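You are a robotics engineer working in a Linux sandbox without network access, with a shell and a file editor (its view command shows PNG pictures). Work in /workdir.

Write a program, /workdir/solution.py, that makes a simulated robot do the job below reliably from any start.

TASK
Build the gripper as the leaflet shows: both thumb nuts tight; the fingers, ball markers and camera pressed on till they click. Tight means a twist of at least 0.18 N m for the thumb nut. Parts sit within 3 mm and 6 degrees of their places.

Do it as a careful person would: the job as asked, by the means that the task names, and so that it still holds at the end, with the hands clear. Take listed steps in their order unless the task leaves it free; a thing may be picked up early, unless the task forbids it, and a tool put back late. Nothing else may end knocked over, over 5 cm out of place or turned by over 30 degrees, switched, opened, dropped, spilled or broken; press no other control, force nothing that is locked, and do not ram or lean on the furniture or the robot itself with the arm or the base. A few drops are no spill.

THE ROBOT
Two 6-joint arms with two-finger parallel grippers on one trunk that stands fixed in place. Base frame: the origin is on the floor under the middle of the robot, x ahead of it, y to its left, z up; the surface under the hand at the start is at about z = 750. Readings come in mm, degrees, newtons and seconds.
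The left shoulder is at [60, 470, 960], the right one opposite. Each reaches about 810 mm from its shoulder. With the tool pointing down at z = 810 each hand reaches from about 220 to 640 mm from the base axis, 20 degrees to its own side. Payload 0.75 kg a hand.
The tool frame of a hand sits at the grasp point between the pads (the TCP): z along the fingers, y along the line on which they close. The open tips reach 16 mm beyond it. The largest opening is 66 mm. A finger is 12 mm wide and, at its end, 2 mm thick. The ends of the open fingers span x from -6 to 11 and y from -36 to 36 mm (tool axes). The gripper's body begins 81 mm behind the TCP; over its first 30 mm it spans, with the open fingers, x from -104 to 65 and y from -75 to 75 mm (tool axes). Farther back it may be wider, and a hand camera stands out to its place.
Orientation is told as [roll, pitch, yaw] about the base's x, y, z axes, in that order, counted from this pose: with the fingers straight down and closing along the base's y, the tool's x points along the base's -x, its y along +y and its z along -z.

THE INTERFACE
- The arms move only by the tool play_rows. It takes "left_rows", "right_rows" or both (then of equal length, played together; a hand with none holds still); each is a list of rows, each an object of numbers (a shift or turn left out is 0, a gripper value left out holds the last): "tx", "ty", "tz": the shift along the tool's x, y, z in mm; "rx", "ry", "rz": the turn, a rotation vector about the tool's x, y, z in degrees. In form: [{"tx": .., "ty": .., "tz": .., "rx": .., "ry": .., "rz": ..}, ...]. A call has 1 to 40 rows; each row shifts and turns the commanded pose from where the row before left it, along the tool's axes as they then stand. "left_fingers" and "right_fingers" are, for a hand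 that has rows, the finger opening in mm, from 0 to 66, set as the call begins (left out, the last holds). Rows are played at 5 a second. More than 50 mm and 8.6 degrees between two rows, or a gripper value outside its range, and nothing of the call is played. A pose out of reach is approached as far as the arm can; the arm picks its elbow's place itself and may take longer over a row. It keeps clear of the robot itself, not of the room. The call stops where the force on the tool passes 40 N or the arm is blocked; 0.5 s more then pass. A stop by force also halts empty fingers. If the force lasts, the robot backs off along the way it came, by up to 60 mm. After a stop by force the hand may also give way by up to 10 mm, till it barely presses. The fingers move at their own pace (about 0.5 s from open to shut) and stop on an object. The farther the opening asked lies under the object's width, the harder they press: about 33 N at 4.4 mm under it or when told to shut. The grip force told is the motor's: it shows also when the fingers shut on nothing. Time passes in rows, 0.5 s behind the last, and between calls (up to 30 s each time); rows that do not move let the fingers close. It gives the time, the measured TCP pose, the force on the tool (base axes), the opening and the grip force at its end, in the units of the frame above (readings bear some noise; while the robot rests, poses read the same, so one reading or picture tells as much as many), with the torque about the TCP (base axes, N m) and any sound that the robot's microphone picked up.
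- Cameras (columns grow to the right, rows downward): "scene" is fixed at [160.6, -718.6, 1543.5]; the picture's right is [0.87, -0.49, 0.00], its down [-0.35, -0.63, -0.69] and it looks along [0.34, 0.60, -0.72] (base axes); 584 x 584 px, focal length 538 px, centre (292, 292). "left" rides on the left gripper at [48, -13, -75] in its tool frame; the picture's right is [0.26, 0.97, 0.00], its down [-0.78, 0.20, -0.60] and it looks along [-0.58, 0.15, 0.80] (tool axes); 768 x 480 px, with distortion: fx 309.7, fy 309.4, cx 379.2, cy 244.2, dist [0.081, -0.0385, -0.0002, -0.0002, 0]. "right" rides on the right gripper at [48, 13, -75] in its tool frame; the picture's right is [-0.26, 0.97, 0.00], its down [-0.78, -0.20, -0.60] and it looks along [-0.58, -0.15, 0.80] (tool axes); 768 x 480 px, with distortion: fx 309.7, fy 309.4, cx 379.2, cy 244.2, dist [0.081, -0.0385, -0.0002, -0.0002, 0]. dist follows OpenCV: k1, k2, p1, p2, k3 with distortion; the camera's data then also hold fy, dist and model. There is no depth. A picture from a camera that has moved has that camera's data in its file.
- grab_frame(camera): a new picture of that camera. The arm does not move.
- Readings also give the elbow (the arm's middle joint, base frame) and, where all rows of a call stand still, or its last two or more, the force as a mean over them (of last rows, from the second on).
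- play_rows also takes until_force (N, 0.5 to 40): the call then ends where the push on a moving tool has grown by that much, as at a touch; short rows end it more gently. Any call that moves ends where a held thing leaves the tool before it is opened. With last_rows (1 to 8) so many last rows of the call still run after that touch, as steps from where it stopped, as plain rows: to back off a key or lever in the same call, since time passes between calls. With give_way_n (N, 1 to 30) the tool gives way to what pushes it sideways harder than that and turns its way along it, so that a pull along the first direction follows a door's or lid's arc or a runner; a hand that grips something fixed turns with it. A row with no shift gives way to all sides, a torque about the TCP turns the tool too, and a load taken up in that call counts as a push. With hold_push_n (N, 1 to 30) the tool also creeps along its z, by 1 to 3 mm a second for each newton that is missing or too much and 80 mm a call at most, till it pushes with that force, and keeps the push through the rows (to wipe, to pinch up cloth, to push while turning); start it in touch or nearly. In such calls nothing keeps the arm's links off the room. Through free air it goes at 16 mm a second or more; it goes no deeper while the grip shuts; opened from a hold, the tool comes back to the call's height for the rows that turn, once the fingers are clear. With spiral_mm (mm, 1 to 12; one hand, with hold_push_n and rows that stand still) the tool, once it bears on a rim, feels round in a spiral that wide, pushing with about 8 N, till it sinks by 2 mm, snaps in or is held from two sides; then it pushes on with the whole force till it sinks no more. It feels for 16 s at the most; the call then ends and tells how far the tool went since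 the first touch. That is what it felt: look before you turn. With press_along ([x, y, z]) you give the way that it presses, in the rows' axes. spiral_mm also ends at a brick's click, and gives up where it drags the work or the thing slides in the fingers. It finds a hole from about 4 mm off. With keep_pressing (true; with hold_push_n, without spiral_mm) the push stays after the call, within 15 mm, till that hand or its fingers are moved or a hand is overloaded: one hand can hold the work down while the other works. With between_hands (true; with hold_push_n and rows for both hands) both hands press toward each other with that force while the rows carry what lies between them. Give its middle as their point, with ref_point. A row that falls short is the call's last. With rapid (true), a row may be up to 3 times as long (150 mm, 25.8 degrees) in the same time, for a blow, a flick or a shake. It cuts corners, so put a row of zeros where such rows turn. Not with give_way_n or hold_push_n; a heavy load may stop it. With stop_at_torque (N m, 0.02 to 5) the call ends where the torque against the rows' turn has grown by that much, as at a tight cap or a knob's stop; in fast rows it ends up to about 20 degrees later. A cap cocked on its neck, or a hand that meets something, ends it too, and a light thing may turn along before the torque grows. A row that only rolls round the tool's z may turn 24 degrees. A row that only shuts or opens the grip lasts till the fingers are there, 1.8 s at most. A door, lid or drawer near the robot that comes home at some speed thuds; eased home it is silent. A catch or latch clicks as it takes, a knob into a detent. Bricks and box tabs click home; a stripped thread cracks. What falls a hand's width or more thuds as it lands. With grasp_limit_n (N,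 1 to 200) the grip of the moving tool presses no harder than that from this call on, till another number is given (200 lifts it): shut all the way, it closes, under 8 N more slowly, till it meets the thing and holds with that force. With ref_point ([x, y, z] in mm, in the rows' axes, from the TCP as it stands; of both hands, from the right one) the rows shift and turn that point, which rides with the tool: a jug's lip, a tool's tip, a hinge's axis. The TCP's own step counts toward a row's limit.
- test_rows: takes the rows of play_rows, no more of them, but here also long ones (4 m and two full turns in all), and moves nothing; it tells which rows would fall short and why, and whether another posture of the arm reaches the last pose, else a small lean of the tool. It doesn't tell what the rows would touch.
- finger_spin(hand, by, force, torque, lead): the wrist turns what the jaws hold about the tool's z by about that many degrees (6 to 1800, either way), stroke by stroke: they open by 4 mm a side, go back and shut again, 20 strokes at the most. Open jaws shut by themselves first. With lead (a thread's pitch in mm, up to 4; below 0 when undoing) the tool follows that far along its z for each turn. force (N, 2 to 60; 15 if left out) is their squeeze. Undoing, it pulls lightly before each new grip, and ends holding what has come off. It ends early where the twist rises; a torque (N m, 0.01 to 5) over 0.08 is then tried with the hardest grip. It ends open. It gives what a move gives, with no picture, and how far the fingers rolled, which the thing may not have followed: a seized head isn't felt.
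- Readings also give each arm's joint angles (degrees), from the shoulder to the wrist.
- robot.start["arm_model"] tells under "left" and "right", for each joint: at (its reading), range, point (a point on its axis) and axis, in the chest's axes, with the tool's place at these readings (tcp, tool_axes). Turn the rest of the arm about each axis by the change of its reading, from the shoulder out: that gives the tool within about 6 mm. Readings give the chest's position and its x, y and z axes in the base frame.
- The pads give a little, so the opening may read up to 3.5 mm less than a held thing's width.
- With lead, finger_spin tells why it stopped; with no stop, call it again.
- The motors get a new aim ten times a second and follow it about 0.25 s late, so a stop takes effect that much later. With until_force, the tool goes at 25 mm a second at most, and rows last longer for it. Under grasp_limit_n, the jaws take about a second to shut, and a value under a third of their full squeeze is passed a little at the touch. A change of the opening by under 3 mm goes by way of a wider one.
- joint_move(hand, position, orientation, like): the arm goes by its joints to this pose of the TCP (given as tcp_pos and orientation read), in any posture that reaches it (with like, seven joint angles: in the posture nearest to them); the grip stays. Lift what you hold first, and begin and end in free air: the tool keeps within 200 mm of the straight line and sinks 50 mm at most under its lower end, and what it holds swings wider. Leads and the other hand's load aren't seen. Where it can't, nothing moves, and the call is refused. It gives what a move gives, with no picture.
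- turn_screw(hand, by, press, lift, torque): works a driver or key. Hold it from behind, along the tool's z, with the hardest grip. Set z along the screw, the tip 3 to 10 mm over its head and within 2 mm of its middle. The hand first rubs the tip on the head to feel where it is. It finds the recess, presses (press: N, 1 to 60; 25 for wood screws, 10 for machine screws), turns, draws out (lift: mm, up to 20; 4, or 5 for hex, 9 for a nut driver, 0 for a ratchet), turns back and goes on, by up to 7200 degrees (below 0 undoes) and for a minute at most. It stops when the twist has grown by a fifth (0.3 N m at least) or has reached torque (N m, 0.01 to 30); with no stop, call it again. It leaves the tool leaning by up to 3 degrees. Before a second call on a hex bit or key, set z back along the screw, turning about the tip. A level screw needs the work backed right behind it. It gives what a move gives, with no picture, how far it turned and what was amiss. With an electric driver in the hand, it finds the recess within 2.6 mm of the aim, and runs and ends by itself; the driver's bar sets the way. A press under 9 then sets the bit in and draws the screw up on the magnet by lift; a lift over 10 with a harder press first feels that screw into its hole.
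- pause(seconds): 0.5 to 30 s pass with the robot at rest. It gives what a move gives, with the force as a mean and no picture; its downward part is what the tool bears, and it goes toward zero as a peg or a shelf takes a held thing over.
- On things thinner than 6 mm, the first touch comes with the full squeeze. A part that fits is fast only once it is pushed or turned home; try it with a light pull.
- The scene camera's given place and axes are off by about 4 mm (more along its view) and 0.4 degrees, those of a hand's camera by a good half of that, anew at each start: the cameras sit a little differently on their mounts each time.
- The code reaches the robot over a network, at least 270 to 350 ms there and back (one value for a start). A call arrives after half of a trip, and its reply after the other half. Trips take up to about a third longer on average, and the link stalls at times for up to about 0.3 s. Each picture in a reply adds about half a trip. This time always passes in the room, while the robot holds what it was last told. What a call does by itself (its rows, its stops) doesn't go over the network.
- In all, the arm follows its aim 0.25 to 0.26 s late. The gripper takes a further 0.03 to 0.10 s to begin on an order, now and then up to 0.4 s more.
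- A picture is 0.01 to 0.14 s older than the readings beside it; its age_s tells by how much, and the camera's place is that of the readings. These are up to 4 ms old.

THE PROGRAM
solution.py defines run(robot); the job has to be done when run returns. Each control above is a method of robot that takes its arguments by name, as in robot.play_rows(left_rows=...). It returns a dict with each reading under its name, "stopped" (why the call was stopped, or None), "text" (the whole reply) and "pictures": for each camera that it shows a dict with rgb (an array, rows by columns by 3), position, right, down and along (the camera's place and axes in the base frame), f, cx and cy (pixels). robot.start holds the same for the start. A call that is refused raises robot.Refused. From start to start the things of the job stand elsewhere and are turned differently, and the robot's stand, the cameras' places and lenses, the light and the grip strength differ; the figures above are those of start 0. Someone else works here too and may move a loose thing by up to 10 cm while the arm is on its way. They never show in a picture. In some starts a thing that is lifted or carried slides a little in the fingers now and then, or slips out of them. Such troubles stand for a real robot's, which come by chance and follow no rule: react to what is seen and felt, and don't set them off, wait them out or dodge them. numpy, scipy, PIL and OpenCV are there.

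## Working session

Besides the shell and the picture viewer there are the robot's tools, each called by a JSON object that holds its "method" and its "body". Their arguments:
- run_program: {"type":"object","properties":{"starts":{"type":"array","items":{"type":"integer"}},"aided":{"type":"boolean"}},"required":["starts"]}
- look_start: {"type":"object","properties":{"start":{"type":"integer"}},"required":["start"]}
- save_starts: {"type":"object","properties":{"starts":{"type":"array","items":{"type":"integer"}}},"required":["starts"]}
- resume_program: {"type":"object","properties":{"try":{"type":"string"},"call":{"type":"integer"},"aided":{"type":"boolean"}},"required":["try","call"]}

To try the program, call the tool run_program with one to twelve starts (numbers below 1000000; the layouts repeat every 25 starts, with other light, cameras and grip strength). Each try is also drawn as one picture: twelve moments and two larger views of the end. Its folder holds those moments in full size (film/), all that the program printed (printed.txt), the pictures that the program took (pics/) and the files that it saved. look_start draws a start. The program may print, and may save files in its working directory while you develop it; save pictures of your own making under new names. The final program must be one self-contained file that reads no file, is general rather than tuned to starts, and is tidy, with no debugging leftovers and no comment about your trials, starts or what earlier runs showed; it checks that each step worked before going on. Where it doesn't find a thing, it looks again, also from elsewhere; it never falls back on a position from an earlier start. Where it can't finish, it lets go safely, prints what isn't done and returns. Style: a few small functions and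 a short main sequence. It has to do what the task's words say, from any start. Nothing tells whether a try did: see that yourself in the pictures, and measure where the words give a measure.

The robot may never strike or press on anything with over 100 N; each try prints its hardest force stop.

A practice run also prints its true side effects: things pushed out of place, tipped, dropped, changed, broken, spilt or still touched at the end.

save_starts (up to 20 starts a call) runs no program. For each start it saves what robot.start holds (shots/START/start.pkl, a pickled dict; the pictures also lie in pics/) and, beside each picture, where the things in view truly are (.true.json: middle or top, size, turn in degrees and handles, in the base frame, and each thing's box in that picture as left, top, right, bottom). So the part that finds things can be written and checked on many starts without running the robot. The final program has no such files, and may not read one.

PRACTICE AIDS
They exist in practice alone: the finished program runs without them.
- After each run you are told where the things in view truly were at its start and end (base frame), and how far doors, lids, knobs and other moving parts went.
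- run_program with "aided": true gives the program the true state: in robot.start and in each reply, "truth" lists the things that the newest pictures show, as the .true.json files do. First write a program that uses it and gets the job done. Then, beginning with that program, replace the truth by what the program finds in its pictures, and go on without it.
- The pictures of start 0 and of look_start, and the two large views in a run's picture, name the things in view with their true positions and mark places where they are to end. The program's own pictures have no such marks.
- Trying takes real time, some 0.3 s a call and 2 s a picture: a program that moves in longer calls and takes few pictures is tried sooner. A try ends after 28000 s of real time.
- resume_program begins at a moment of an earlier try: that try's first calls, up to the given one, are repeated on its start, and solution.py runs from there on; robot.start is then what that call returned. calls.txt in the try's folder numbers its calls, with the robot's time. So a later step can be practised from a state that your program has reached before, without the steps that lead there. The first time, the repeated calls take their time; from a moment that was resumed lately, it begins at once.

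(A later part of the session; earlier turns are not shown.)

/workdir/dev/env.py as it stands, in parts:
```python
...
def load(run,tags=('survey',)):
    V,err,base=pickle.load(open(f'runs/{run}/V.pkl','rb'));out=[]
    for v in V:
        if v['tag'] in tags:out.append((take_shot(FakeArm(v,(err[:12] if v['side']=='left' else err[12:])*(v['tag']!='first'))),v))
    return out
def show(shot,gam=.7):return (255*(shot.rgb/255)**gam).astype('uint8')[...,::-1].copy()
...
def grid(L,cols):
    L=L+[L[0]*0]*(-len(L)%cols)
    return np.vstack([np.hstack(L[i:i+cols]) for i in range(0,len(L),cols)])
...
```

```bash
cd /workdir; cat src/f_arm.py src/g_hand.py tmp/main.py dev/env.py dev/t2.py
```

```text
# ---------------------------------------------------------------- the arms

SIDES = {"left": 1, "right": -1}
UPPER_ARM, FOREARM, HAND = np.array([59.55, 0, 300]), 300.0, 199.75
REACH = 595.0
LIMITS = np.array([[-170, -100, 14, -125, 10, -166], [170, 66, 172, 125, 121, 166]])
SAG = np.array([0, -1.15, -0.55, 0, -0.05, 0])           # degrees from a resting joint to its command
FRICTION = np.array([0.2, 0.65, 0.5, 0.25, 0.22, 0.45])  # degrees by which a moving joint trails
STIFFNESS = np.array([150, 160, 160, 20, 20, 10])        # N m a radian


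def shoulder(side):
    return np.array([60, 470 * SIDES[side], 960.0])


def links(side, q):
    """The frames of the six joints and of the tool."""
    spin = -SIDES[side]
    steps = (shift(*shoulder(side)) @ turn(z=spin * q[0]), turn(y=q[1]), shift(*UPPER_ARM) @ turn(y=q[2]),
             shift(z=FOREARM) @ turn(z=spin * q[3]), turn(y=q[4]), turn(z=spin * q[5]), shift(z=HAND))
    return list(itertools.accumulate(steps, np.matmul))


def tool_at(side, q):
    return links(side, q)[-1]


def wrist_of(side, tool):
    return tool[:3, 3] - HAND * tool[:3, 2] - shoulder(side)


def joints_for(side, tool):
    wrist, upper, spin = wrist_of(side, tool), norm(UPPER_ARM), -SIDES[side]
    span = np.clip(norm(wrist), 60, upper + FOREARM - 0.01)
    kink = heading(UPPER_ARM[[2, 0]])
    swing = heading(wrist)
    lean = heading((wrist[2], norm(wrist[:2]))) - kink - acos((upper ** 2 + span ** 2 - FOREARM ** 2) / (2 * upper * span))
    bend = 180 + kink - acos((upper ** 2 + FOREARM ** 2 - span ** 2) / (2 * upper * FOREARM))
    rest = (turn(z=swing) @ turn(y=lean + bend)).T @ tool
    return np.array([spin * swing, lean, bend, spin * heading(rest[:, 2]), acos(rest[2, 2]), spin * heading((-rest[2, 0], rest[2, 1]))])


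def strain(side, tool):
    """How awkward a pose is for the arm: 0 is easy, infinite is out of reach."""
    span = norm(wrist_of(side, tool))
    if span > REACH:
        return np.inf
    q = joints_for(side, tool)
    if (q < LIMITS[0]).any() or (q > LIMITS[1]).any():
        return np.inf
    return (max(0, span - 560) / 25) ** 2 + (max(0, abs(q[5]) - 140) / 20) ** 2 + (max(0, 30 - q[4]) / 15) ** 2 + (q[3] / 90) ** 2


def give(side, q, point, force):
    """By how many degrees the commands must lie beyond the joints for the hand to push with this force at this point."""
    frames = links(side, q)
    axes = [frame[:3, 1] if k in (1, 2, 4) else -SIDES[side] * frame[:3, 2] for k, frame in enumerate(frames[:6])]
    torque = [np.cross(point - frame[:3, 3], force) @ axis / 1000 for frame, axis in zip(frames, axes)]
    return np.degrees(torque / STIFFNESS)


def read_pose(reply, side):
    pose = shift(*reply[side + "_tcp_pos"])
    pose[:3, :3] = Rotation.from_euler("xyz", reply[side + "_orientation"], degrees=True).as_matrix()
    return pose @ DOWN


def camera_pose(picture):
    pose = shift(*picture["position"])
    pose[:3, :3] = Rotation.from_matrix(np.array([picture["right"], picture["down"], picture["along"]]).T).as_matrix()
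    return pose


class Arm:
    """One arm. `errors` holds the offsets of its six joint readings and of its camera's mount."""

    def __init__(self, robot, side, errors):
        self.robot, self.side, self.errors = robot, side, errors
        self.mount = inv(read_pose(robot.start, side)) @ camera_pose(robot.start["pictures"][side])
        self.load, self.white, self.heard = None, None, ""
        self.note(robot.start)
        self.command, self.astray = self.raw, True

    def note(self, reply):
        self.raw = joints_for(self.side, read_pose(reply, self.side))
        self.gap = reply[self.side + "_finger_gap"]
        self.reply = reply
        self.heard += " ".join(line for line in reply["text"].splitlines() if "click" in line)

    @property
    def q(self):
        return self.raw + self.errors[:6]

    @property
    def pose(self):
        return tool_at(self.side, self.q)

    def camera(self, change=np.zeros(12)):
        return tool_at(self.side, self.q + change[:6]) @ self.mount @ untwist(self.errors[6:] + change[6:])

    def play(self, commands, fingers=None, **options):
        """Send joint commands as rows. False if the robot stopped on the way."""
        rows, last = [], tool_at(self.side, self.command)
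        for q in commands:
            goal = tool_at(self.side, q)
            count = int(max(np.divide(gap_between(last, goal), (49, 8.4)))) + 1
            for pose in [blend(last, goal, (k + 1) / count) for k in range(count)]:
                rows.append(dict(zip(("tx", "ty", "tz", "rx", "ry", "rz"), twist(inv(last) @ pose).round(4).tolist())))
                last = pose
        if fingers is not None:
            options[self.side + "_fingers"] = float(np.clip(fingers, 0, 66))
        for first in range(0, len(rows), 40):
            self.note(self.robot.play_rows(**{self.side + "_rows": rows[first:first + 40]}, **options))
            if self.reply["stopped"] or "short" in self.reply["text"]:
                self.command, self.astray = self.raw, True
                return False
        self.command = commands[-1]
        return True

    def jump(self, q):
        """Go by the joints, in free air. This also makes the command known again."""
        command = q - self.errors[:6] + SAG
        goal = tool_at(self.side, command)
        angles = Rotation.from_matrix((goal @ DOWN)[:3, :3]).as_euler("xyz", degrees=True)
        self.note(self.robot.joint_move(hand=self.side, position=goal[:3, 3].tolist(), orientation=angles.tolist(),
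                                        like=np.insert(command, 2, 0).tolist()))
        self.astray = bool(self.reply["stopped"])
        self.command = self.raw if self.astray else command

    def follow(self, path, fingers=None, extra=0.0, **options):
        """Go through these joint angles, with commands that lead each joint by its friction."""
        lead, here, commands = np.clip(self.command - self.raw, SAG - 1.6 * FRICTION, SAG + 1.6 * FRICTION), self.q, []
        for q in path:
            lead = np.clip(lead + 2.5 * (q - here), np.minimum(lead, SAG - FRICTION), np.maximum(lead, SAG + FRICTION))
            commands.append(q - self.errors[:6] + lead + extra)
            here = q
        return self.play(commands, fingers, **options)

    def line(self, goal, step=20.0, start=None):
        """Joint angles along a straight line of the tool."""
        start = self.pose if start is None else start
        count = int(max(np.divide(gap_between(start, goal), (step, 6)))) + 1
        return [joints_for(self.side, blend(start, goal, (k + 1) / count)) for k in range(count)]

    def slide(self, goal, step=20.0, **options):
        return self.follow(self.line(goal, step), **options)

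    def set_fingers(self, opening, **options):
        self.play([self.command] * 3, opening, **options)

# ---------------------------------------------------------------- the hand's own shape

# Sections of one finger: z, x from, x to, and its inner and outer side (from the gripping face).
FINGER_SECTIONS = np.array([[16, -5, 8.5, 0, 2.5], [0, -8, 12, 0, 7], [-20, -16, 17, 2, 14], [-40, -25, 23, 4, 21],
                            [-55, -30, 30, 5, 25], [-81, -25, 25, 0, 25]])
FINGER_OUTLINE = np.array([[-2, 0, 16.5], [8, 0, 16.5], [8, 2.5, 16.5], [-28, 9, -53], [-28, 25, -53], [19, 5, -39],
                           [23, 20, -45], [24, 7, -56], [26, 25, -57], [0, 8, -68], [15, 25, -70]])
PAD = np.array([1.5, 0, 8])  # the middle of a grip, from the TCP


def hand_balls(opening):
    """Balls (x, y, z, radius) that cover the hand, in the tool's axes."""
    balls = []
    for z in (16, 12, 8, 4, 0, -6, -12, -18, -25, -32, -40, -48, -56, -66, -76):
        low, high, inner, outer = (np.interp(-z, -FINGER_SECTIONS[:, 0], column) for column in FINGER_SECTIONS.T[1:])
        middle, half = (low + high) / 2, (high - low) / 2
        across = [(middle + part * half, inner) for part in (-1, -0.5, 0, 0.5, 1)] + [(middle + part * half, outer) for part in (-0.7, 0, 0.7)]
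        balls += [(x, k * (opening / 2 + y), z, 0) for x, y in across for k in (-1, 1)]
    balls += [(x, y, -97, 16) for x in (-12, 12) for y in np.linspace(-61, 61, 9)]
    balls += [(54, y, -78, 14) for y in (-13, 13)] + [(35, 0, -90, 12)]
    balls += [(x, y, z, 22) for x, z in ((-83, -120), (-80, -140), (-50, -145)) for y in (-8, 8)]
    balls += [(0, 0, z, 42) for z in (-135, -170, -205)]
    return np.array(balls, float)


def take_shot(arm):
    """A new picture of the arm's camera, with the fingers marked as hiding what is behind them."""
    picture = arm.robot.grab_frame(camera=arm.side)["pictures"][arm.side]
    shot = Shot(picture, arm.camera(), arm.white)
    arm.white = shot.white
    for k in (-1, 1):
        shot.cover(apply(inv(shot.pose) @ arm.pose, (FINGER_OUTLINE + (0, arm.gap / 2, 0)) * (1, k, 1)), 5)
    return shot


def view_pose(arm, target, distance, ray=(0, 0, -1), fits=lambda tool: True):
    """A tool pose from which the camera sees the target along (about) this ray, clear of the fingers."""
    sight = arm.mount[:3, :3] @ (0, -0.33, 1)
    outward, options = heading(target - shoulder(arm.side)), []
    for swing, tilt, roll in itertools.product((0, -40, 40), range(-10, 65, 10), range(-150, 151, 30)):
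        tool = turn(z=outward + swing) @ turn(y=-tilt) @ DOWN @ turn(z=roll)
        way = tool[:3, :3] @ sight / norm(sight)
        tool[:3, 3] = target - distance * way - tool[:3, :3] @ arm.mount[:3, 3]
        cost = strain(arm.side, tool) + (acos(way @ ray / norm(ray)) / 12) ** 2
        if cost < np.inf:
            options.append((cost + np.abs(joints_for(arm.side, tool) - arm.q)[3:].sum() / 150, tool))
    return next((tool for _, tool in sorted(options, key=lambda option: option[0]) if fits(tool)), None)


class Gauge:
    """A Kalman filter for the errors of both arms' readings and for the pose of the base, fed by pictures of the base."""

    ARM_SPREAD = [0.7, 0.7, 0.7, 2.5, 2.5, 2.5, 2.2, 2.2, 2.2, 0.3, 0.3, 0.3]
    NOISE = np.diag(np.square([0.5, 0.5, 0.5, 0.2, 0.2, 0.12]))

    def __init__(self):
        self.errors = np.zeros(24)
        self.spread = np.diag(np.square(self.ARM_SPREAD * 2 + [40, 40, 2, 0.1, 0.1, 10]))
        self.base = None

    def share(self, side):
        return slice(0, 12) if side == "left" else slice(12, 24)

    def loosen(self, distance, angle):
        self.spread[24:, 24:] += np.diag(np.square([distance, distance, 0, 0, 0, angle]))

    def rates(self, arm):
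        """How the base's apparent pose changes with each unknown."""
        rates, seen = np.zeros((6, 30)), inv(self.base) @ arm.camera()
        changes = [twist(seen @ inv(arm.camera(step)) @ self.base) / 0.01 for step in 0.01 * np.eye(12)]
        rates[:, self.share(arm.side)], rates[:, 24:] = np.array(changes).T, np.eye(6)
        return rates

    def prior(self, arm):
        rates = self.rates(arm)
        return self.base, np.linalg.inv(rates @ self.spread @ rates.T + self.NOISE)

    def learn(self, arm, pose, stiffness):
        """Take in a fit that was made with `prior`. Gives the fitted pose as the corrected camera sees it."""
        weight, seen = self.prior(arm)[1], inv(arm.camera()) @ pose
        gain = self.spread @ self.rates(arm).T @ weight
        change = gain @ twist(inv(self.base) @ pose)
        self.spread -= gain @ (np.linalg.inv(weight) - np.linalg.inv(stiffness)) @ gain.T
        self.spread[:24, :24] += np.diag(np.square(0.015 * np.array(self.ARM_SPREAD * 2)))
        self.errors += change[:24]
        self.base = self.base @ untwist(change[24:])
        return arm.camera() @ seen
import pickle
LOG=open('log.txt','w')
np.set_printoptions(precision=2,suppress=True,linewidth=170)
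def log(*a):print(*a,file=LOG,flush=True)
def move(a,T):
    q0,q1=a.q,joints_for(a.side,T);n=int(max(gap_between(a.pose,T)[0]/42,np.abs(q1-q0).max()/8))+2
    a.follow([q0+(q1-q0)*(i+1)/n for i in range(n)])
def run(robot):
    g=Gauge();arms={s:Arm(robot,s,g.errors[g.share(s)]) for s in SIDES};V=[];tr={}
    grab=robot.grab_frame
    def spy(camera):
        r=grab(camera=camera);a=arms[camera];V.append(dict(side=camera,raw=a.raw,mount=a.mount,gap=a.gap,pic=r['pictures'][camera],truth=r['truth'],tag=tag));return r
    robot.grab_frame=spy
    park={s:joints_for(s,shift(250,SIDES[s]*560,1080)@DOWN) for s in SIDES}
    for s,a in arms.items():a.jump(park[s])
    for s,a in arms.items():
        high=lambda T:T[2,3]>905 and T[0,3]<560
        tag='first';move(a,view_pose(a,np.array([450,20,750.]),370,fits=high));take_shot(a)
        if g.base is None:
            t=[t for t in V[-1]['truth'] if t['name']=='gripper base'][0];g.base=shift(*t['centre'][:2],750)@turn(z=t['yaw'])
        tag='cal'
        for k,az in enumerate((0,75,150,210,285,0)):
            o=heading(g.base[:3,3]-shoulder(s))+az
            ray=np.array([.7*np.cos(np.radians(o)),.7*np.sin(np.radians(o)),-1])
            T=view_pose(a,g.base[:3,3]+(0,0,20),(290,230,230,230,230,200)[k],ray,fits=lambda T:T[2,3]>875 and T[0,3]<570)
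            if T is None:continue
            move(a,T);sh=take_shot(a);pr=g.prior(a)
            if k==0:pr=belief(g.base,15,15,8,3,3,4)
            P,m,H=best_fit(sh,[(BASE.shape,np.eye(4))],pr,tries=25 if k<2 else 4,spans=(14,8,4,2))
            pr=g.prior(a);P,m,H=refine(sh,[(BASE.shape,np.eye(4))],P,pr,spans=(3,2))
            log(s,k,round(m,2),twist(inv(g.base)@P),round(surprise(P,pr),1),a.q)
            if m>.55:g.learn(a,P,H)
        log(a.errors,np.sqrt(np.diag(g.spread))[g.share(s)],g.base[:3,3],heading(g.base[:3,0]))
        tag='survey'
        pts=[(300,0),(430,80),(660,80),(660,310),(430,310),(430,540),(660,540)] if s=='left' else [(300,0),(430,-80),(680,-80),(680,-310),(430,-310),(430,-540),(680,-540)]
        for x,y in pts:
            T=view_pose(a,np.array([x,y,750.]),330,fits=high)
            if T is None:log('none',x,y);continue
            move(a,T);take_shot(a)
        move(a,tool_at(s,park[s]))
    pickle.dump((V,g.errors,g.base),open('V.pkl','wb'))
import os,sys,pickle,json,glob,time
os.chdir('/workdir')
for f in sorted(glob.glob('src/*.py')):exec(compile(open(f).read(),f,'exec'))
np.set_printoptions(precision=2,suppress=True,linewidth=170)
NAMES={'gripper base':BASE,'stepper motor':MOTOR,'driver board':BOARD,'guide deck':DECK,'brass pinion':PINION,'toothed rack':RACK,'slotted cover':COVER,'thumb nut':NUT,'gripper finger':FINGER,'ball marker':MARKER,'wrist camera':CAMERA}
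def true_pose(t):
    k=NAMES[t['name']];return shift(*t['centre'])@turn(z=t['yaw']+180*(k in(FINGER,RACK)))@shift(*-k.shape.middle*((1,0,1) if k is RACK else 1))
class FakeArm(Arm):
    def __init__(s,v,err):
        s.side,s.raw,s.mount,s.gap,s.errors=v['side'],v['raw'],v['mount'],v['gap'],err;s.robot=s;s.v=v;s.white=v.get('white')
    def grab_frame(s,camera):return {'pictures':{camera:s.v['pic']}}
def load(run,tags=('survey',)):
    V,err,base=pickle.load(open(f'runs/{run}/V.pkl','rb'));out=[]
    for v in V:
        if v['tag'] in tags:out.append((take_shot(FakeArm(v,(err[:12] if v['side']=='left' else err[12:])*(v['tag']!='first'))),v))
    return out
def show(shot,gam=.7):return (255*(shot.rgb/255)**gam).astype('uint8')[...,::-1].copy()
def draw(shot,items,n=400,crop=True,focus=None):
    im=show(shot);L=[outline(shot,s,p,[(a,b) for a,b in items if b is not p])[1] for s,p in items];px=np.concatenate(L)
    f=px if focus is None or not len(L[focus]) else L[focus]
    if not len(f):f=np.array([[100,0],[668,480.]])
    lo,hi=f.min(0),f.max(0);c=(lo+hi)/2;h=(hi-lo).max()/2+15;k=n/(2*h)
    M=np.array([[k,0,n/2-k*c[0]],[0,k,n/2-k*c[1]]])
    im=cv2.warpAffine(im,M,(n,n),flags=cv2.INTER_CUBIC)
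    for u in px@M[:,:2].T+M[:,2]:cv2.circle(im,tuple(np.round(u*16).astype(int)),14,(0,255,0),-1,cv2.LINE_AA,4)
    return im
def grid(L,cols):
    L=L+[L[0]*0]*(-len(L)%cols)
    return np.vstack([np.hstack(L[i:i+cols]) for i in range(0,len(L),cols)])
def ortho(shot,P,xs,ys,res):
    X,Y=np.meshgrid(np.arange(*xs,res),np.arange(*ys,res));pts=apply(inv(shot.pose)@P,np.stack([X,Y,0*X],-1));px=shot.pixels(pts)
    return cv2.remap(show(shot),px.astype('f4'),None,cv2.INTER_LINEAR),shot.sees(px)&(pts[...,2]>20),pts[...,2]
exec(open('/workdir/dev/env.py').read())
from collections import Counter
for r in sys.argv[1:]:
    A=load(r,('first','survey'));W={v['side']:sh.white for sh,v in A if v['tag']=='first'};T={};F=[];tm=Counter()
    for sh,v in A:
        for t in v['truth']:
            if t['name'] in NAMES:T[(t['name'],round(t['centre'][0]/1),round(t['centre'][1]/1))]=t
        sh.white=W[v['side']]
        if v['tag']=='first':
            t0=time.time();d=detect(sh,BASE,(450,20),220,750,count=2);tm['base']+=time.time()-t0
            t=[t for t in v['truth'] if t['name']=='gripper base'][0]
            print(r,'base',[(round(x.score,2),twist(inv(true_pose(t))@x.pose).round().tolist()) for x in d[:2]]);continue
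        ray=sh.pose[:3,:3]@(0,-.33,1);aim=sh.pose[:3,3]+ray*(750-sh.pose[2,3])/ray[2]
        for k in list(NAMES.values())[1:]:
            t0=time.time();F+=detect(sh,k,aim,190,750);tm[k.name]+=time.time()-t0
    F=distinct(F);T=list(T.values())
    for k in list(NAMES.values())[1:]:
        o=[];hit=set()
        for f in [f for f in F if f.kind is k][:4]:
            t=min(T,key=lambda t:norm(np.array(t['centre'])-f.middle));d=norm(np.array(t['centre'])-f.middle)
            if d<18 and NAMES[t['name']] is k:
                y=wrap(heading(f.pose[:3,0])-heading(true_pose(t)[:3,0]),360/k.turns) if k.turns else 0
                o.append(f"{f.score:.2f}"+(f"(yaw{y:.0f})" if abs(y)>6 else ''));hit.add(id(t))
            else:o.append(f"X{f.score:.2f}@{f.middle[0]:.0f},{f.middle[1]:.0f}"+(t['name'] if d<30 else ''))
        print('  ',k.name[:6],*o,*['MISS%s'%t['centre'] for t in T if NAMES[t['name']] is k and id(t) not in hit],end=';')
    print('\n  ',{k[:6]:round(v,1) for k,v in tm.items()})
```

```bash
cd /workdir; cat dev/lay.py; python dev/lay.py | head -80; ls shots | head -40; ls runs
```

```text
import json,pickle,numpy as np,glob
from PIL import Image
for s in range(25):
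    d={}
    for c in ['scene','left','right']:
        for t in json.load(open(f'shots/{s}/pics/000_{c}.true.json'))['things']:
            d[(t['name'],tuple(t['centre']))]=t
    st=pickle.load(open(f'shots/{s}/start.pkl','rb'))
    p=st['pictures']['scene']
    print('---',s,'scene',p['position'],p['along'],p['f'],p['rgb'].shape,'L',st['left_tcp_pos'],'R',st['right_tcp_pos'],st['chest position'],st['pictures']['left']['f'])
    print('; '.join(f"{k[0].split()[-1]} {int(t['centre'][0])},{int(t['centre'][1])},{int(t.get('foot_top_z',[0])[0])} y{t.get('yaw')}"+(f" t{t['tilt']}" if t.get('tilt') else '') for k,t in sorted(d.items())))
for k in range(3):
    im=Image.new('RGB',(584*3,584*3))
    for i in range(9):
        s=k*9+i
        if s<25: im.paste(Image.open(f'shots/{s}/pics/000_scene.png').resize((584,584)),(584*(i%3),584*(i//3)))
    im.save(f'tmp/scenes{k}.png')
--- 0 scene [ 160.6 -718.6 1543.5] [ 0.3412  0.6043 -0.72  ] 538.1 (584, 584, 3) L [348.9, 48.5, 964.8] R [306.4, -176.6, 1078.5] [-0.0, 0.1, 960.0] 309.7
marker 688,-319,750 y129.0; marker 777,-412,750 y-70.0; pinion 777,-351,750 y60.0; base 430,14,750 y0.0; finger 544,-505,754 y149.0; finger 592,-151,750 y-113.0; leaflet 734,-66,750 y-93.0; deck 611,365,760 y-91.0 t3; tray 535,290,750 y-90.0; cover 531,290,766 y-90.0; motor 390,377,750 y71.0; nut 411,-509,754 y99.0; nut 507,-425,754 y74.0; rack 520,-148,750 y74.0; rack 539,-247,750 y132.0; camera 582,-398,754 y155.0
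--- 1 scene [-186.  -911.4 1361.2] [ 0.5953  0.6604 -0.4577] 523.6 (584, 584, 3) L [326.4, 135.2, 998.5] R [298.4, -742.4, 1017.0] [0.2, 0.0, 959.9] 309.7
marker 393,-215,750 y-74.0; marker 549,-188,750 y-127.0; pinion 708,-270,750 y105.0; board 428,416,754 y-103.0; base 516,4,750 y-85.0; finger 513,-481,750 y-136.0; finger 572,-499,750 y157.0; deck 410,221,750 y-161.0; tray 513,437,750 y-103.0; cover 509,438,766 y-103.0; motor 596,234,750 y11.0; nut 393,-53,750 y-144.0; nut 434,-403,754 y-83.0; rack 577,-288,754 y-113.0; rack 723,-436,750 y124.0; camera 605,-410,754 y130.0
--- 2 scene [   32.2 -1086.6  1638.9] [ 0.3798  0.7173 -0.5842] 802.3 (584, 584, 3) L [370.5, 653.7, 954.8] R [396.0, -258.6, 1017.6] [0.1, -0.1, 960.0] 309.7
marker 529,-306,754 y21.0; marker 537,-344,754 y-122.0; pinion 494,-173,750 y-86.0; board 457,350,754 y-90.0; base 465,-11,750 y139.0; finger 418,-202,750 y160.0; finger 783,-290,750 y-118.0; deck 629,342,762 y77.0 t3; cover 531,390,766 y-90.0; scale 530,675,750 y-90.0; button 444,620,0 yNone; nut 439,-377,754 y-19.0; nut 445,-478,750 y-151.0; rack 583,-492,750 y76.0; rack 690,-228,749 y105.0 t92; camera 545,-176,750 y98.0
--- 3 scene [ 233.8  169.1 1858. ] [ 0.3148 -0.1659 -0.9346] 546.0 (584, 584, 3) L [284.3, 52.7, 1058.4] R [344.7, -235.6, 1018.7] [0.0, 0.1, 960.0] 309.7
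marker 487,-359,754 y136.0; marker 579,-521,750 y58.0; pinion 656,-108,750 y146.0; board 470,375,754 y-124.0; tray 585,-380,750 y-90.0; base 518,-11,750 y94.0; finger 532,-203,750 y-131.0; finger 604,-240,750 y153.0; deck 647,362,761 y-117.0 t3; cover 553,367,766 y-124.0; motor 541,155,750 y17.0; nut 609,-175,750 y159.0; nut 689,-330,754 y-78.0; rack 471,-255,750 y-2.0; rack 628,-351,754 y-9.0; camera 475,-164,750 y-81.0
--- 4 scene [-109.2 -775.5 2346.4] [ 0.3406  0.4754 -0.8112] 802.3 (584, 584, 3) L [340.8, 241.6, 1016.4] R [279.2, -72.4, 1048.6] [0.1, 0.1, 960.2] 309.7
marker 393,29,750 y-141.0; marker 510,-367,750 y-120.0; pinion 707,-184,750 y-27.0; tray 535,-230,750 y-90.0; base 396,197,750 y131.0; finger 395,-84,750 y170.0; finger 439,-315,754 y77.0; deck 667,530,750 y-2.0 t8; tray 535,490,750 y-102.0; cover 531,491,766 y-102.0; motor 509,363,750 y-58.0; nut 455,-20,750 y-51.0; nut 561,-403,750 y-22.0; rack 532,-55,750 y-21.0; rack 589,52,750 y64.0; camera 540,-207,754 y138.0
--- 5 scene [-135.7 -777.9 1997.4] [ 0.4313  0.451  -0.7814] 752.2 (584, 584, 3) L [280.1, 74.6, 1048.6] R [376.5, -232.7, 1039.3] [-0.0, -0.1, 959.9] 309.7
marker 509,-306,750 y-6.0; marker 580,-148,750 y98.0; pinion 396,-325,750 y137.0; board 441,289,754 y-87.0; tray 535,-430,750 y-90.0; base 342,-31,750 y-76.0; finger 513,-261,750 y-161.0; finger 560,-607,750 y176.0; deck 595,336,766 y-87.0; cover 513,333,766 y-87.0; motor 726,363,750 y17.0; nut 507,-208,750 y-56.0; nut 732,-475,750 y96.0; rack 511,-456,754 y-15.0; rack 706,-405,750 y-164.0; camera 458,-601,750 y-35.0
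--- 6 scene [-194.6 -941.9 1696.9] [ 0.5122  0.6224 -0.5918] 761.2 (584, 584, 3) L [332.0, 119.7, 990.1] R [311.5, -166.4, 1054.2] [-0.2, 0.2, 959.8] 309.7
marker 540,-295,754 y-130.0; marker 563,-476,750 y-68.0; pinion 454,-402,754 y27.0; board 441,405,754 y-102.0; tray 535,-330,750 y-90.0; base 423,75,750 y-97.0; finger 447,-478,750 y-52.0; finger 568,-136,750 y-71.0; deck 621,451,766 y-87.0; cover 522,428,766 y-102.0; motor 574,127,750 y-177.0; nut 494,-109,750 y-173.0; nut 549,-531,750 y17.0; rack 421,-85,750 y-122.0; rack 737,-218,750 y40.0; camera 723,-403,750 y159.0
--- 7 scene [ 153.4 -642.6 1598.1] [ 0.2811  0.6299 -0.724 ] 578.6 (584, 584, 3) L [420.8, 265.2, 1012.7] R [384.4, -160.2, 966.4] [0.2, -0.1, 959.9] 309.7
marker 406,-36,750 y-83.0; marker 556,-352,754 y65.0; pinion 596,-63,750 y104.0; board 451,416,754 y-88.0; tray 535,-280,750 y-90.0; base 508,177,750 y179.0; finger 477,-236,754 y-40.0; finger 583,-427,750 y137.0; deck 383,443,750 y93.0 t15; cover 523,460,766 y-88.0; motor 550,591,750 y-161.0; nut 399,57,750 y176.0; nut 549,-58,750 y-174.0; rack 533,-137,750 y90.0; rack 598,-308,754 y-10.0; camera 684,-267,750 y148.0
--- 8 scene [  48.2  -57.2 2232.6] [ 0.2864 -0.0222 -0.9579] 666.1 (584, 584, 3) L [347.6, 59.0, 985.6] R [392.0, -303.8, 1042.9] [-0.2, -0.0, 960.0] 309.7
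marker 723,-468,750 y92.0; marker 761,-408,750 y150.0; pinion 445,-613,750 y-104.0; board 470,273,754 y-76.0; tray 535,-430,750 y-90.0; base 418,-120,750 y-72.0; finger 563,-572,750 y-107.0; finger 594,-301,750 y77.0; deck 612,350,766 y-76.0; cover 532,330,766 y-76.0; motor 490,148,750 y-135.0; nut 405,-306,750 y-14.0; nut 596,-158,750 y159.0; rack 505,-467,754 y141.0; rack 521,-274,750 y-23.0; camera 678,-327,750 y-150.0
--- 9 scene [  38.8  435.1 1662.8] [ 0.4755 -0.4157 -0.7753] 622.5 (584, 584, 3) L [287.5, 27.1, 1051.0] R [355.2, -220.4, 1068.9] [0.1, 0.1, 960.0] 309.7
marker 391,-371,750 y6.0; marker 476,-493,754 y-59.0; board 435,299,754 y-92.0; tray 535,-430,750 y-90.0; base 461,-59,750 y-176.0; finger 392,-451,750 y164.0; finger 659,-560,750 y-23.0; deck 592,334,766 y-92.0; cover 510,337,766 y-92.0; motor 481,142,750 y-72.0; nut 626,-364,754 y96.0; nut 730,-398,750 y164.0; rack 572,-281,750 y3.0; rack 601,-161,750 y175.0; camera 541,-630,750 y-35.0
--- 10 scene [   73.2 -1315.6  1419.8] [ 0.3044  0.8458 -0.4381] 802.3 (584, 584, 3) L [350.8, 29.8, 964.6] R [335.8, -249.4, 1098.8] [-0.1, 0.0, 960.0] 309.7
marker 462,-431,754 y-16.0; marker 610,-508,754 y-98.0; pinion 480,-182,750 y173.0; board 445,259,754 y-75.0; base 435,51,750 y161.0; finger 482,-495,754 y75.0; finger 554,-191,750 y147.0; deck 585,338,766 y-75.0; tray 510,318,750 y-75.0; cover 506,317,766 y-75.0; motor 595,137,750 y-161.0; nut 447,-381,754 y1.0; nut 497,-249,750 y65.0; rack 442,-570,750 y-25.0; rack 751,-351,750 y-99.0; camera 479,-627,750 y-29.0
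--- 11 scene [ 216.8  195.8 1894.4] [ 0.3169 -0.1668 -0.9337] 531.7 (584, 584, 3) L [345.9, 68.1, 991.8] R [372.1, -189.0, 1011.3] [0.1, -0.2, 959.9] 309.7
marker 590,-84,750 y109.0; marker 640,-377,754 y113.0; pinion 612,29,750 y-100.0; board 430,399,754 y-89.0; tray 535,-330,750 y-90.0; base 406,-62,750 y-162.0; finger 283,-393,750 y24.0; finger 485,-308,754 y159.0; deck 603,424,766 y-99.0; cover 503,441,766 y-89.0; motor 627,157,750 y57.0; nut 431,-190,750 y143.0; nut 573,-143,750 y65.0; rack 719,-423,750 y5.0; rack 746,-261,750 y73.0; camera 527,-524,750 y11.0
--- 12 scene [ -66.9  635.4 1977.7] [ 0.3623 -0.4725 -0.8034] 738.8 (584, 584, 3) L [342.9, 83.2, 966.1] R [357.5, -215.1, 1014.0] [0.1, 0.0, 960.0] 309.7
marker 404,-1,750 y137.0; pinion 496,-240,750 y-127.0; board 436,347,754 y-103.0; tray 535,-380,750 y-90.0; base 535,38,750 y-86.0; finger 401,-181,750 y37.0; finger 677,-289,750 y7.0; deck 597,350,766 y-103.0; tray 521,368,750 y-103.0; cover 517,369,766 y-103.0; motor 431,426,754 y-7.0; nut 462,-469,754 y-145.0; nut 572,-355,754 y39.0; rack 511,-397,754 y21.0; rack 603,-194,750 y13.0; camera 487,-309,754 y-148.0
--- 13 scene [ 129.8 -800.2 1434.7] [ 0.4171  0.6608 -0.624 ] 660.9 (584, 584, 3) L [342.5, 85.8, 1023.4] R [378.5, -258.3, 1074.7] [0.1, -0.1, 960.1] 309.7
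marker 589,-525,750 y168.0; marker 716,-235,750 y91.0; pinion 600,-131,750 y-180.0; board 457,350,754 y-90.0; tray 523,-332,750 y-89.0; base 457,39,750 y66.0; finger 393,-180,750 y-90.0; finger 482,-411,754 y-22.0; deck 613,390,766 y-90.0; cover 531,390,766 y-90.0; motor 396,368,750 y107.0; nut 475,-165,750 y155.0; nut 707,-289,750 y92.0; rack 612,-469,750 y-76.0; rack 744,-367,750 y-50.0; camera 466,-493,750 y105.0
--- 14 scene [ -61.2 -157.1 2198.3] [ 0.3472  0.0663 -0.9354] 642.7 (584, 584, 3) L [344.5, 76.5, 1003.7] R [339.7, -314.5, 1031.4] [-0.0, -0.1, 960.2] 309.7
marker 462,-543,750 y71.0; marker 770,-439,750 y-133.0; pinion 490,-590,750 y112.0; board 458,239,754 y-89.0; tray 522,-416,750 y-91.0; base 432,-43,750 y125.0; finger 564,-412,754 y23.0; finger 738,-518,750 y33.0; deck 427,407,763 y87.0 t2; cover 531,279,766 y-89.0; motor 421,132,750 y-43.0; nut 406,-207,750 y122.0; nut 598,-203,750 y13.0; rack 504,-454,754 y20.0; rack 681,-385,750 y72.0; camera 522,-261,750 y-65.0
--- 15 scene [ 120.5 -702.8 1597. ] [ 0.4866  0.4988 -0.7172] 569.8 (584, 584, 3) L [281.4, 66.9, 1061.7] R [307.8, -173.5, 1074.3] [-0.1, -0.0, 959.9] 309.7
marker 602,-288,754 y76.0; marker 619,-560,750 y28.0; pinion 455,-541,750 y-63.0; base 455,-100,750 y-164.0; finger 540,-550,750 y70.0; finger 763,-242,750 y-106.0; deck 726,446,750 y-168.0 t7; cover 574,383,766 y-90.0; motor 507,399,754 y-60.0; nut 608,-135,750 y-102.0; nut 655,-204,750 y-171.0; rack 478,-420,754 y84.0; rack 792,-444,750 y127.0; camera 597,-222,750 y128.0
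--- 16 scene [ -61.3 -768.8 1674.3] [ 0.4632  0.4839 -0.7425] 566.5 (584, 584, 3) L [346.4, 68.3, 999.7] R [262.9, -771.1, 1048.2] [0.1, -0.1, 959.9] 309.7
marker 469,-420,754 y103.0; marker 742,-436,750 y-177.0; pinion 727,-490,750 y168.0; board 421,312,754 y-106.0; base 504,-26,750 y88.0; finger 432,-200,750 y164.0; finger 719,-332,750 y18.0; deck 623,371,760 y69.0 t3; tray 508,328,750 y-106.0; cover 504,329,766 y-106.0; motor 455,127,750 y23.0; nut 604,-456,754 y10.0; nut 767,-311,750 y123.0; rack 543,-270,750 y5.0; rack 587,-209,750 y-109.0; camera 559,-381,754 y-139.0
--- 17 scene [  72.2 -819.6 2041.1] [ 0.2763  0.4852 -0.8296] 693.0 (584, 584, 3) L [340.9, 92.5, 966.2] R [329.7, -257.2, 1068.9] [-0.1, -0.1, 960.0] 309.7
marker 465,-158,750 y51.0; marker 505,-206,750 y-5.0; pinion 593,-239,750 y26.0; board 507,250,754 y-90.0; base 512,-66,750 y0.0; finger 501,-584,750 y-71.0; finger 600,-469,754 y-136.0; deck 470,436,750 y176.0; tray 585,290,750 y-90.0; cover 581,290,766 y-90.0; motor 507,165,750 y75.0; nut 444,-538,750 y-73.0; nut 647,-417,754 y-175.0; rack 500,-284,750 y173.0; rack 773,-445,750 y-3.0; camera 572,-625,750 y37.0
--- 18 scene [  55.7 -715.6 1627.3] [ 0.4262  0.5225 -0.7385] 555.3 (584, 584, 3) L [337.0, 106.0, 992.8] R [301.9, -184.9, 1090.7] [-0.2, 0.1, 960.0] 309.7
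marker 394,-448,750 y160.0; marker 495,-213,750 y-143.0; pinion 588,-614,750 y35.0; board 461,248,754 y-76.0; base 405,-59,750 y-103.0; finger 427,-574,750 y-64.0; finger 513,-381,754 y-87.0; deck 630,306,762 y-77.0 t8; tray 528,305,750 y-76.0; cover 524,304,766 y-76.0; motor 397,111,750 y-17.0; nut 543,-211,750 y-5.0; nut 762,-430,750 y125.0; rack 586,-189,750 y-103.0; rack 705,-357,750 y21.0; camera 508,-484,754 y58.0
--- 19 scene [ 221.1  238.2 1908.3] [ 0.2866 -0.2183 -0.9328] 518.5 (584, 584, 3) L [274.8, 90.8, 1064.5] R [313.2, -164.0, 1053.8] [-0.0, -0.1, 959.9] 309.7
marker 500,-106,750 y77.0; marker 599,-339,754 y13.0; pinion 498,-219,754 y-25.0; board 491,377,754 y-91.0; tray 585,-280,750 y-90.0; base 499,123,750 y-20.0; finger 468,-442,750 y-22.0; finger 482,-306,754 y21.0; deck 648,413,766 y-91.0; cover 566,415,766 y-91.0; motor 541,569,750 y-3.0; nut 559,-356,754 y19.0; nut 617,-445,750 y-150.0; rack 538,-36,750 y-75.0; rack 648,-299,754 y-72.0; camera 522,-432,750 y23.0
--- 20 scene [  51.8  461.4 1847.5] [ 0.3491 -0.3572 -0.8663] 473.2 (584, 584, 3) L [401.5, 112.7, 965.9] R [313.3, -728.7, 1011.2] [-0.1, -0.1, 959.9] 309.7
marker 395,-123,750 y93.0; marker 748,-214,750 y-40.0; pinion 503,-426,750 y-19.0; board 450,431,754 y-78.0; base 451,37,750 y-59.0; finger 517,-248,754 y72.0; finger 733,-319,750 y-161.0; leaflet 745,62,750 y-89.0; deck 594,503,766 y-78.0; key 695,-750,0 yNone; cover 514,485,766 y-78.0; motor 441,267,750 y-67.0; nut 696,-202,750 y67.0; rack 438,-461,750 y122.0; rack 453,-120,750 y7.0; camera 393,-262,750 y-111.0
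--- 21 scene [ 161.1 -166.4 1845.1] [ 0.3655  0.0902 -0.9264] 504.3 (584, 584, 3) L [351.9, 14.7, 964.1] R [401.2, -383.8, 1016.0] [-0.1, -0.0, 960.0] 309.7
marker 374,-295,750 y55.0; marker 477,-305,754 y170.0; pinion 435,-255,750 y-163.0; board 433,306,754 y-88.0; tray 535,-380,750 y-90.0; base 531,-122,750 y90.0; finger 562,-303,754 y-170.0; finger 791,-392,750 y37.0; deck 646,312,750 y-88.0 t19; cover 506,349,766 y-88.0; motor 571,62,750 y144.0; nut 693,-312,750 y-27.0; nut 731,-255,750 y20.0; rack 602,-408,754 y174.0; rack 686,-413,750 y4.0; camera 520,-575,750 y-171.0
--- 22 scene [  63.7  167.5 2215.8] [ 0.2886 -0.1322 -0.9483] 722.0 (584, 584, 3) L [343.7, 79.5, 1038.9] R [299.8, -188.0, 1089.9] [-0.1, 0.2, 960.0] 309.7
marker 558,-422,754 y151.0; marker 695,-439,750 y152.0; pinion 525,-610,750 y82.0; board 451,284,754 y-78.0; base 416,69,750 y-160.0; finger 642,-393,754 y-172.0; finger 724,-293,750 y-82.0; deck 595,356,766 y-78.0; tray 519,340,750 y-78.0; cover 515,339,766 y-78.0; motor 607,157,750 y-41.0; nut 534,-212,750 y48.0; nut 603,-106,750 y98.0; rack 512,-275,750 y157.0; rack 592,-301,750 y-22.0; camera 415,-218,750 y-70.0
--- 23 scene [ 106.1 -151.  1893.1] [ 0.364   0.1504 -0.9192] 511.0 (584, 584, 3) L [276.4, 86.8, 1058.6] R [311.0, -168.3, 1047.2] [0.1, 0.0, 960.0] 309.7
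marker 423,-527,750 y-12.0; marker 567,-99,750 y32.0; pinion 518,-518,750 y-27.0; board 453,399,754 y-90.0; tray 535,-330,750 y-90.0; base 412,133,750 y-27.0; finger 570,-373,754 y69.0; finger 682,-393,750 y140.0; deck 608,441,766 y-90.0; cover 526,440,766 y-90.0; motor 385,361,750 y-46.0; nut 398,-432,750 y44.0; nut 472,-126,750 y-24.0; rack 603,-172,750 y65.0; rack 615,20,750 y-71.0; camera 539,-318,754 y-8.0
--- 24 scene [ 215.   236.8 1833.5] [ 0.3158 -0.2201 -0.9229] 479.4 (584, 584, 3) L [343.0, 84.0, 965.8] R [317.3, -156.0, 1046.6] [0.0, -0.1, 959.9] 309.7
marker 503,-213,750 y-109.0; marker 580,-353,754 y160.0; pinion 607,31,750 y-104.0; board 457,300,754 y-90.0; base 414,96,750 y-179.0; finger 535,-464,754 y52.0; finger 555,-81,750 y-107.0; deck 666,408,750 y162.0 t7; tray 535,340,750 y-90.0; cover 531,340,766 y-90.0; motor 391,341,750 y-176.0; nut 583,-133,750 y69.0; nut 610,-452,754 y-4.0; rack 411,-190,750 y141.0; rack 510,-160,750 y45.0; camera 635,-310,754 y76.0
0
1
10
11
12
13
14
15
16
17
18
19
2
20
21
22
23
24
3
4
5
6
7
8
9
002_start1
004_start0
005_start0
006_start0
006_start25
006_start50
006_start75
007_start0
007_start12
007_start19
007_start2
008_start0
008_start1
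008_start17
008_start19
008_start2
009_start0
009_start19
009_start24
010_start26
011_start15
011_start19
011_start2
011_start21
011_start34
011_start38
011_start49
011_start7
```

View /workdir/start0/pics/000_scene.png

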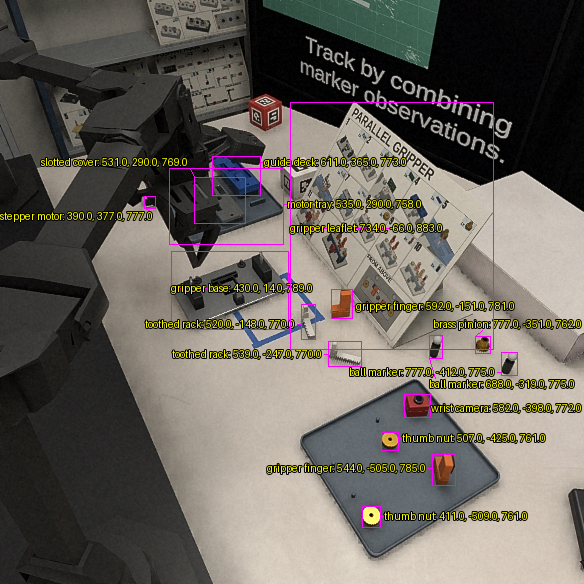

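```bash
cd /workdir; cat dev/leaf.py; ls tmp; cat > dev/l2.py <<'E'
exec(open('/workdir/dev/env.py').read())
L=[]
for r in ['011_start2','011_start21']:
    A=load(r,('first','survey'))
    for sh,v in A:
        for t in v['truth']:
            if 'leaflet' in t['name']:print(r,v['side'],v['tag'],t)
    L+=[cv2.resize(show(sh),(384,240),interpolation=cv2.INTER_AREA) for sh,v in A]
cv2.imwrite('tmp/a.png',grid(L,4))
E
python dev/l2.py | head -8
```

```text
import glob,json,cv2,numpy as np,sys
sys.path.insert(0,'dev')
from kin import *
fs=sorted(f for f in glob.glob('runs/005_start0/pics/*.png') if '000_' not in f)
n=rz(-3)@np.array([-.89,0,.45]);up=rz(-3)@np.array([.45,0,.89]);rt=rz(-3)@np.array([0,-1.,0]);o=np.array([640,-61,750.])
T=[(u,v) for u in(160,80,0,-160,-80) for v in(215,135,55)]
out={}
for f,(u,v) in zip(fs,T):
    j=json.load(open(f[:-3]+'json'));im=cv2.imread(f)
    a,b=np.meshgrid(np.linspace(-58,58,640),np.linspace(58,-58,640))
    P=o+(u+a)[...,None]*rt+(v+b)[...,None]*up
    C=np.array([j['right'],j['down'],j['along']])
    X=(P.reshape(-1,3)-j['position'])@C.T
    K=np.array([[j['f'],0,j['cx']],[0,j['fy'],j['cy']],[0,0,1]])
    uv=cv2.projectPoints(X,np.zeros(3),np.zeros(3),K,np.array(j['dist'],float))[0].reshape(640,640,2).astype('f')
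    out[u,v]=cv2.remap(im,uv[...,0],uv[...,1],cv2.INTER_LANCZOS4)
cv2.imwrite('tmp/l1.png',np.vstack([np.hstack([out[u,v] for u in(-160,-80,0)]) for v in(215,135,55)]))
cv2.imwrite('tmp/l2.png',np.vstack([np.hstack([out[u,v] for u in(80,160)]) for v in(215,135,55)]))
V7.pkl
V8.pkl
a.txt
b.txt
c_base.png
c_board.png
c_camera.png
c_cover.png
c_deck.png
c_finger.png
c_hand.png
c_marker.png
c_motor.png
c_nut.png
c_pinion.png
c_rack.png
cal0.pkl
cal19.pkl
fit_base.pkl
fit_cover.pkl
fit_deck.pkl
fit_finger.pkl
fit_marker.pkl
fit_rack.pkl
l1.png
l2.png
log.txt
m1.png
m2.png
m3.png
main.py
o.png
o_base.png
o_board.png
o_camera.png
o_cover.png
o_deck.png
o_finger.png
o_marker.png
o_motor.png
o_nut.png
o_pinion.png
o_rack.png
scenes0.png
scenes1.png
scenes2.png
011_start2 left first {'name': 'gripper leaflet', 'centre': [761.0, 28.0, 883.0], 'size': [420.0, 193.0, 265.0], 'yaw': -89.0, 'tilt': 0, 'foot_top_z': [750.0, 1015.0]}
011_start2 left survey {'name': 'gripper leaflet', 'centre': [761.0, 28.0, 883.0], 'size': [420.0, 193.0, 265.0], 'yaw': -89.0, 'tilt': 0, 'foot_top_z': [750.0, 1015.0]}
011_start2 right survey {'name': 'gripper leaflet', 'centre': [761.0, 28.0, 883.0], 'size': [420.0, 193.0, 265.0], 'yaw': -89.0, 'tilt': 0, 'foot_top_z': [750.0, 1015.0]}
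011_start21 left first {'name': 'gripper leaflet', 'centre': [755.0, -7.0, 883.0], 'size': [420.0, 193.0, 265.0], 'yaw': -92.0, 'tilt': 0, 'foot_top_z': [750.0, 1015.0]}
011_start21 left survey {'name': 'gripper leaflet', 'centre': [755.0, -7.0, 883.0], 'size': [420.0, 193.0, 265.0], 'yaw': -92.0, 'tilt': 0, 'foot_top_z': [750.0, 1015.0]}
011_start21 right first {'name': 'gripper leaflet', 'centre': [755.0, -7.0, 883.0], 'size': [420.0, 193.0, 265.0], 'yaw': -92.0, 'tilt': 0, 'foot_top_z': [750.0, 1015.0]}
011_start21 right survey {'name': 'gripper leaflet', 'centre': [755.0, -7.0, 883.0], 'size': [420.0, 193.0, 265.0], 'yaw': -92.0, 'tilt': 0, 'foot_top_z': [750.0, 1015.0]}
011_start21 right survey {'name': 'gripper leaflet', 'centre': [755.0, -7.0, 883.0], 'size': [420.0, 193.0, 265.0], 'yaw': -92.0, 'tilt': 0, 'foot_top_z': [750.0, 1015.0]}
```

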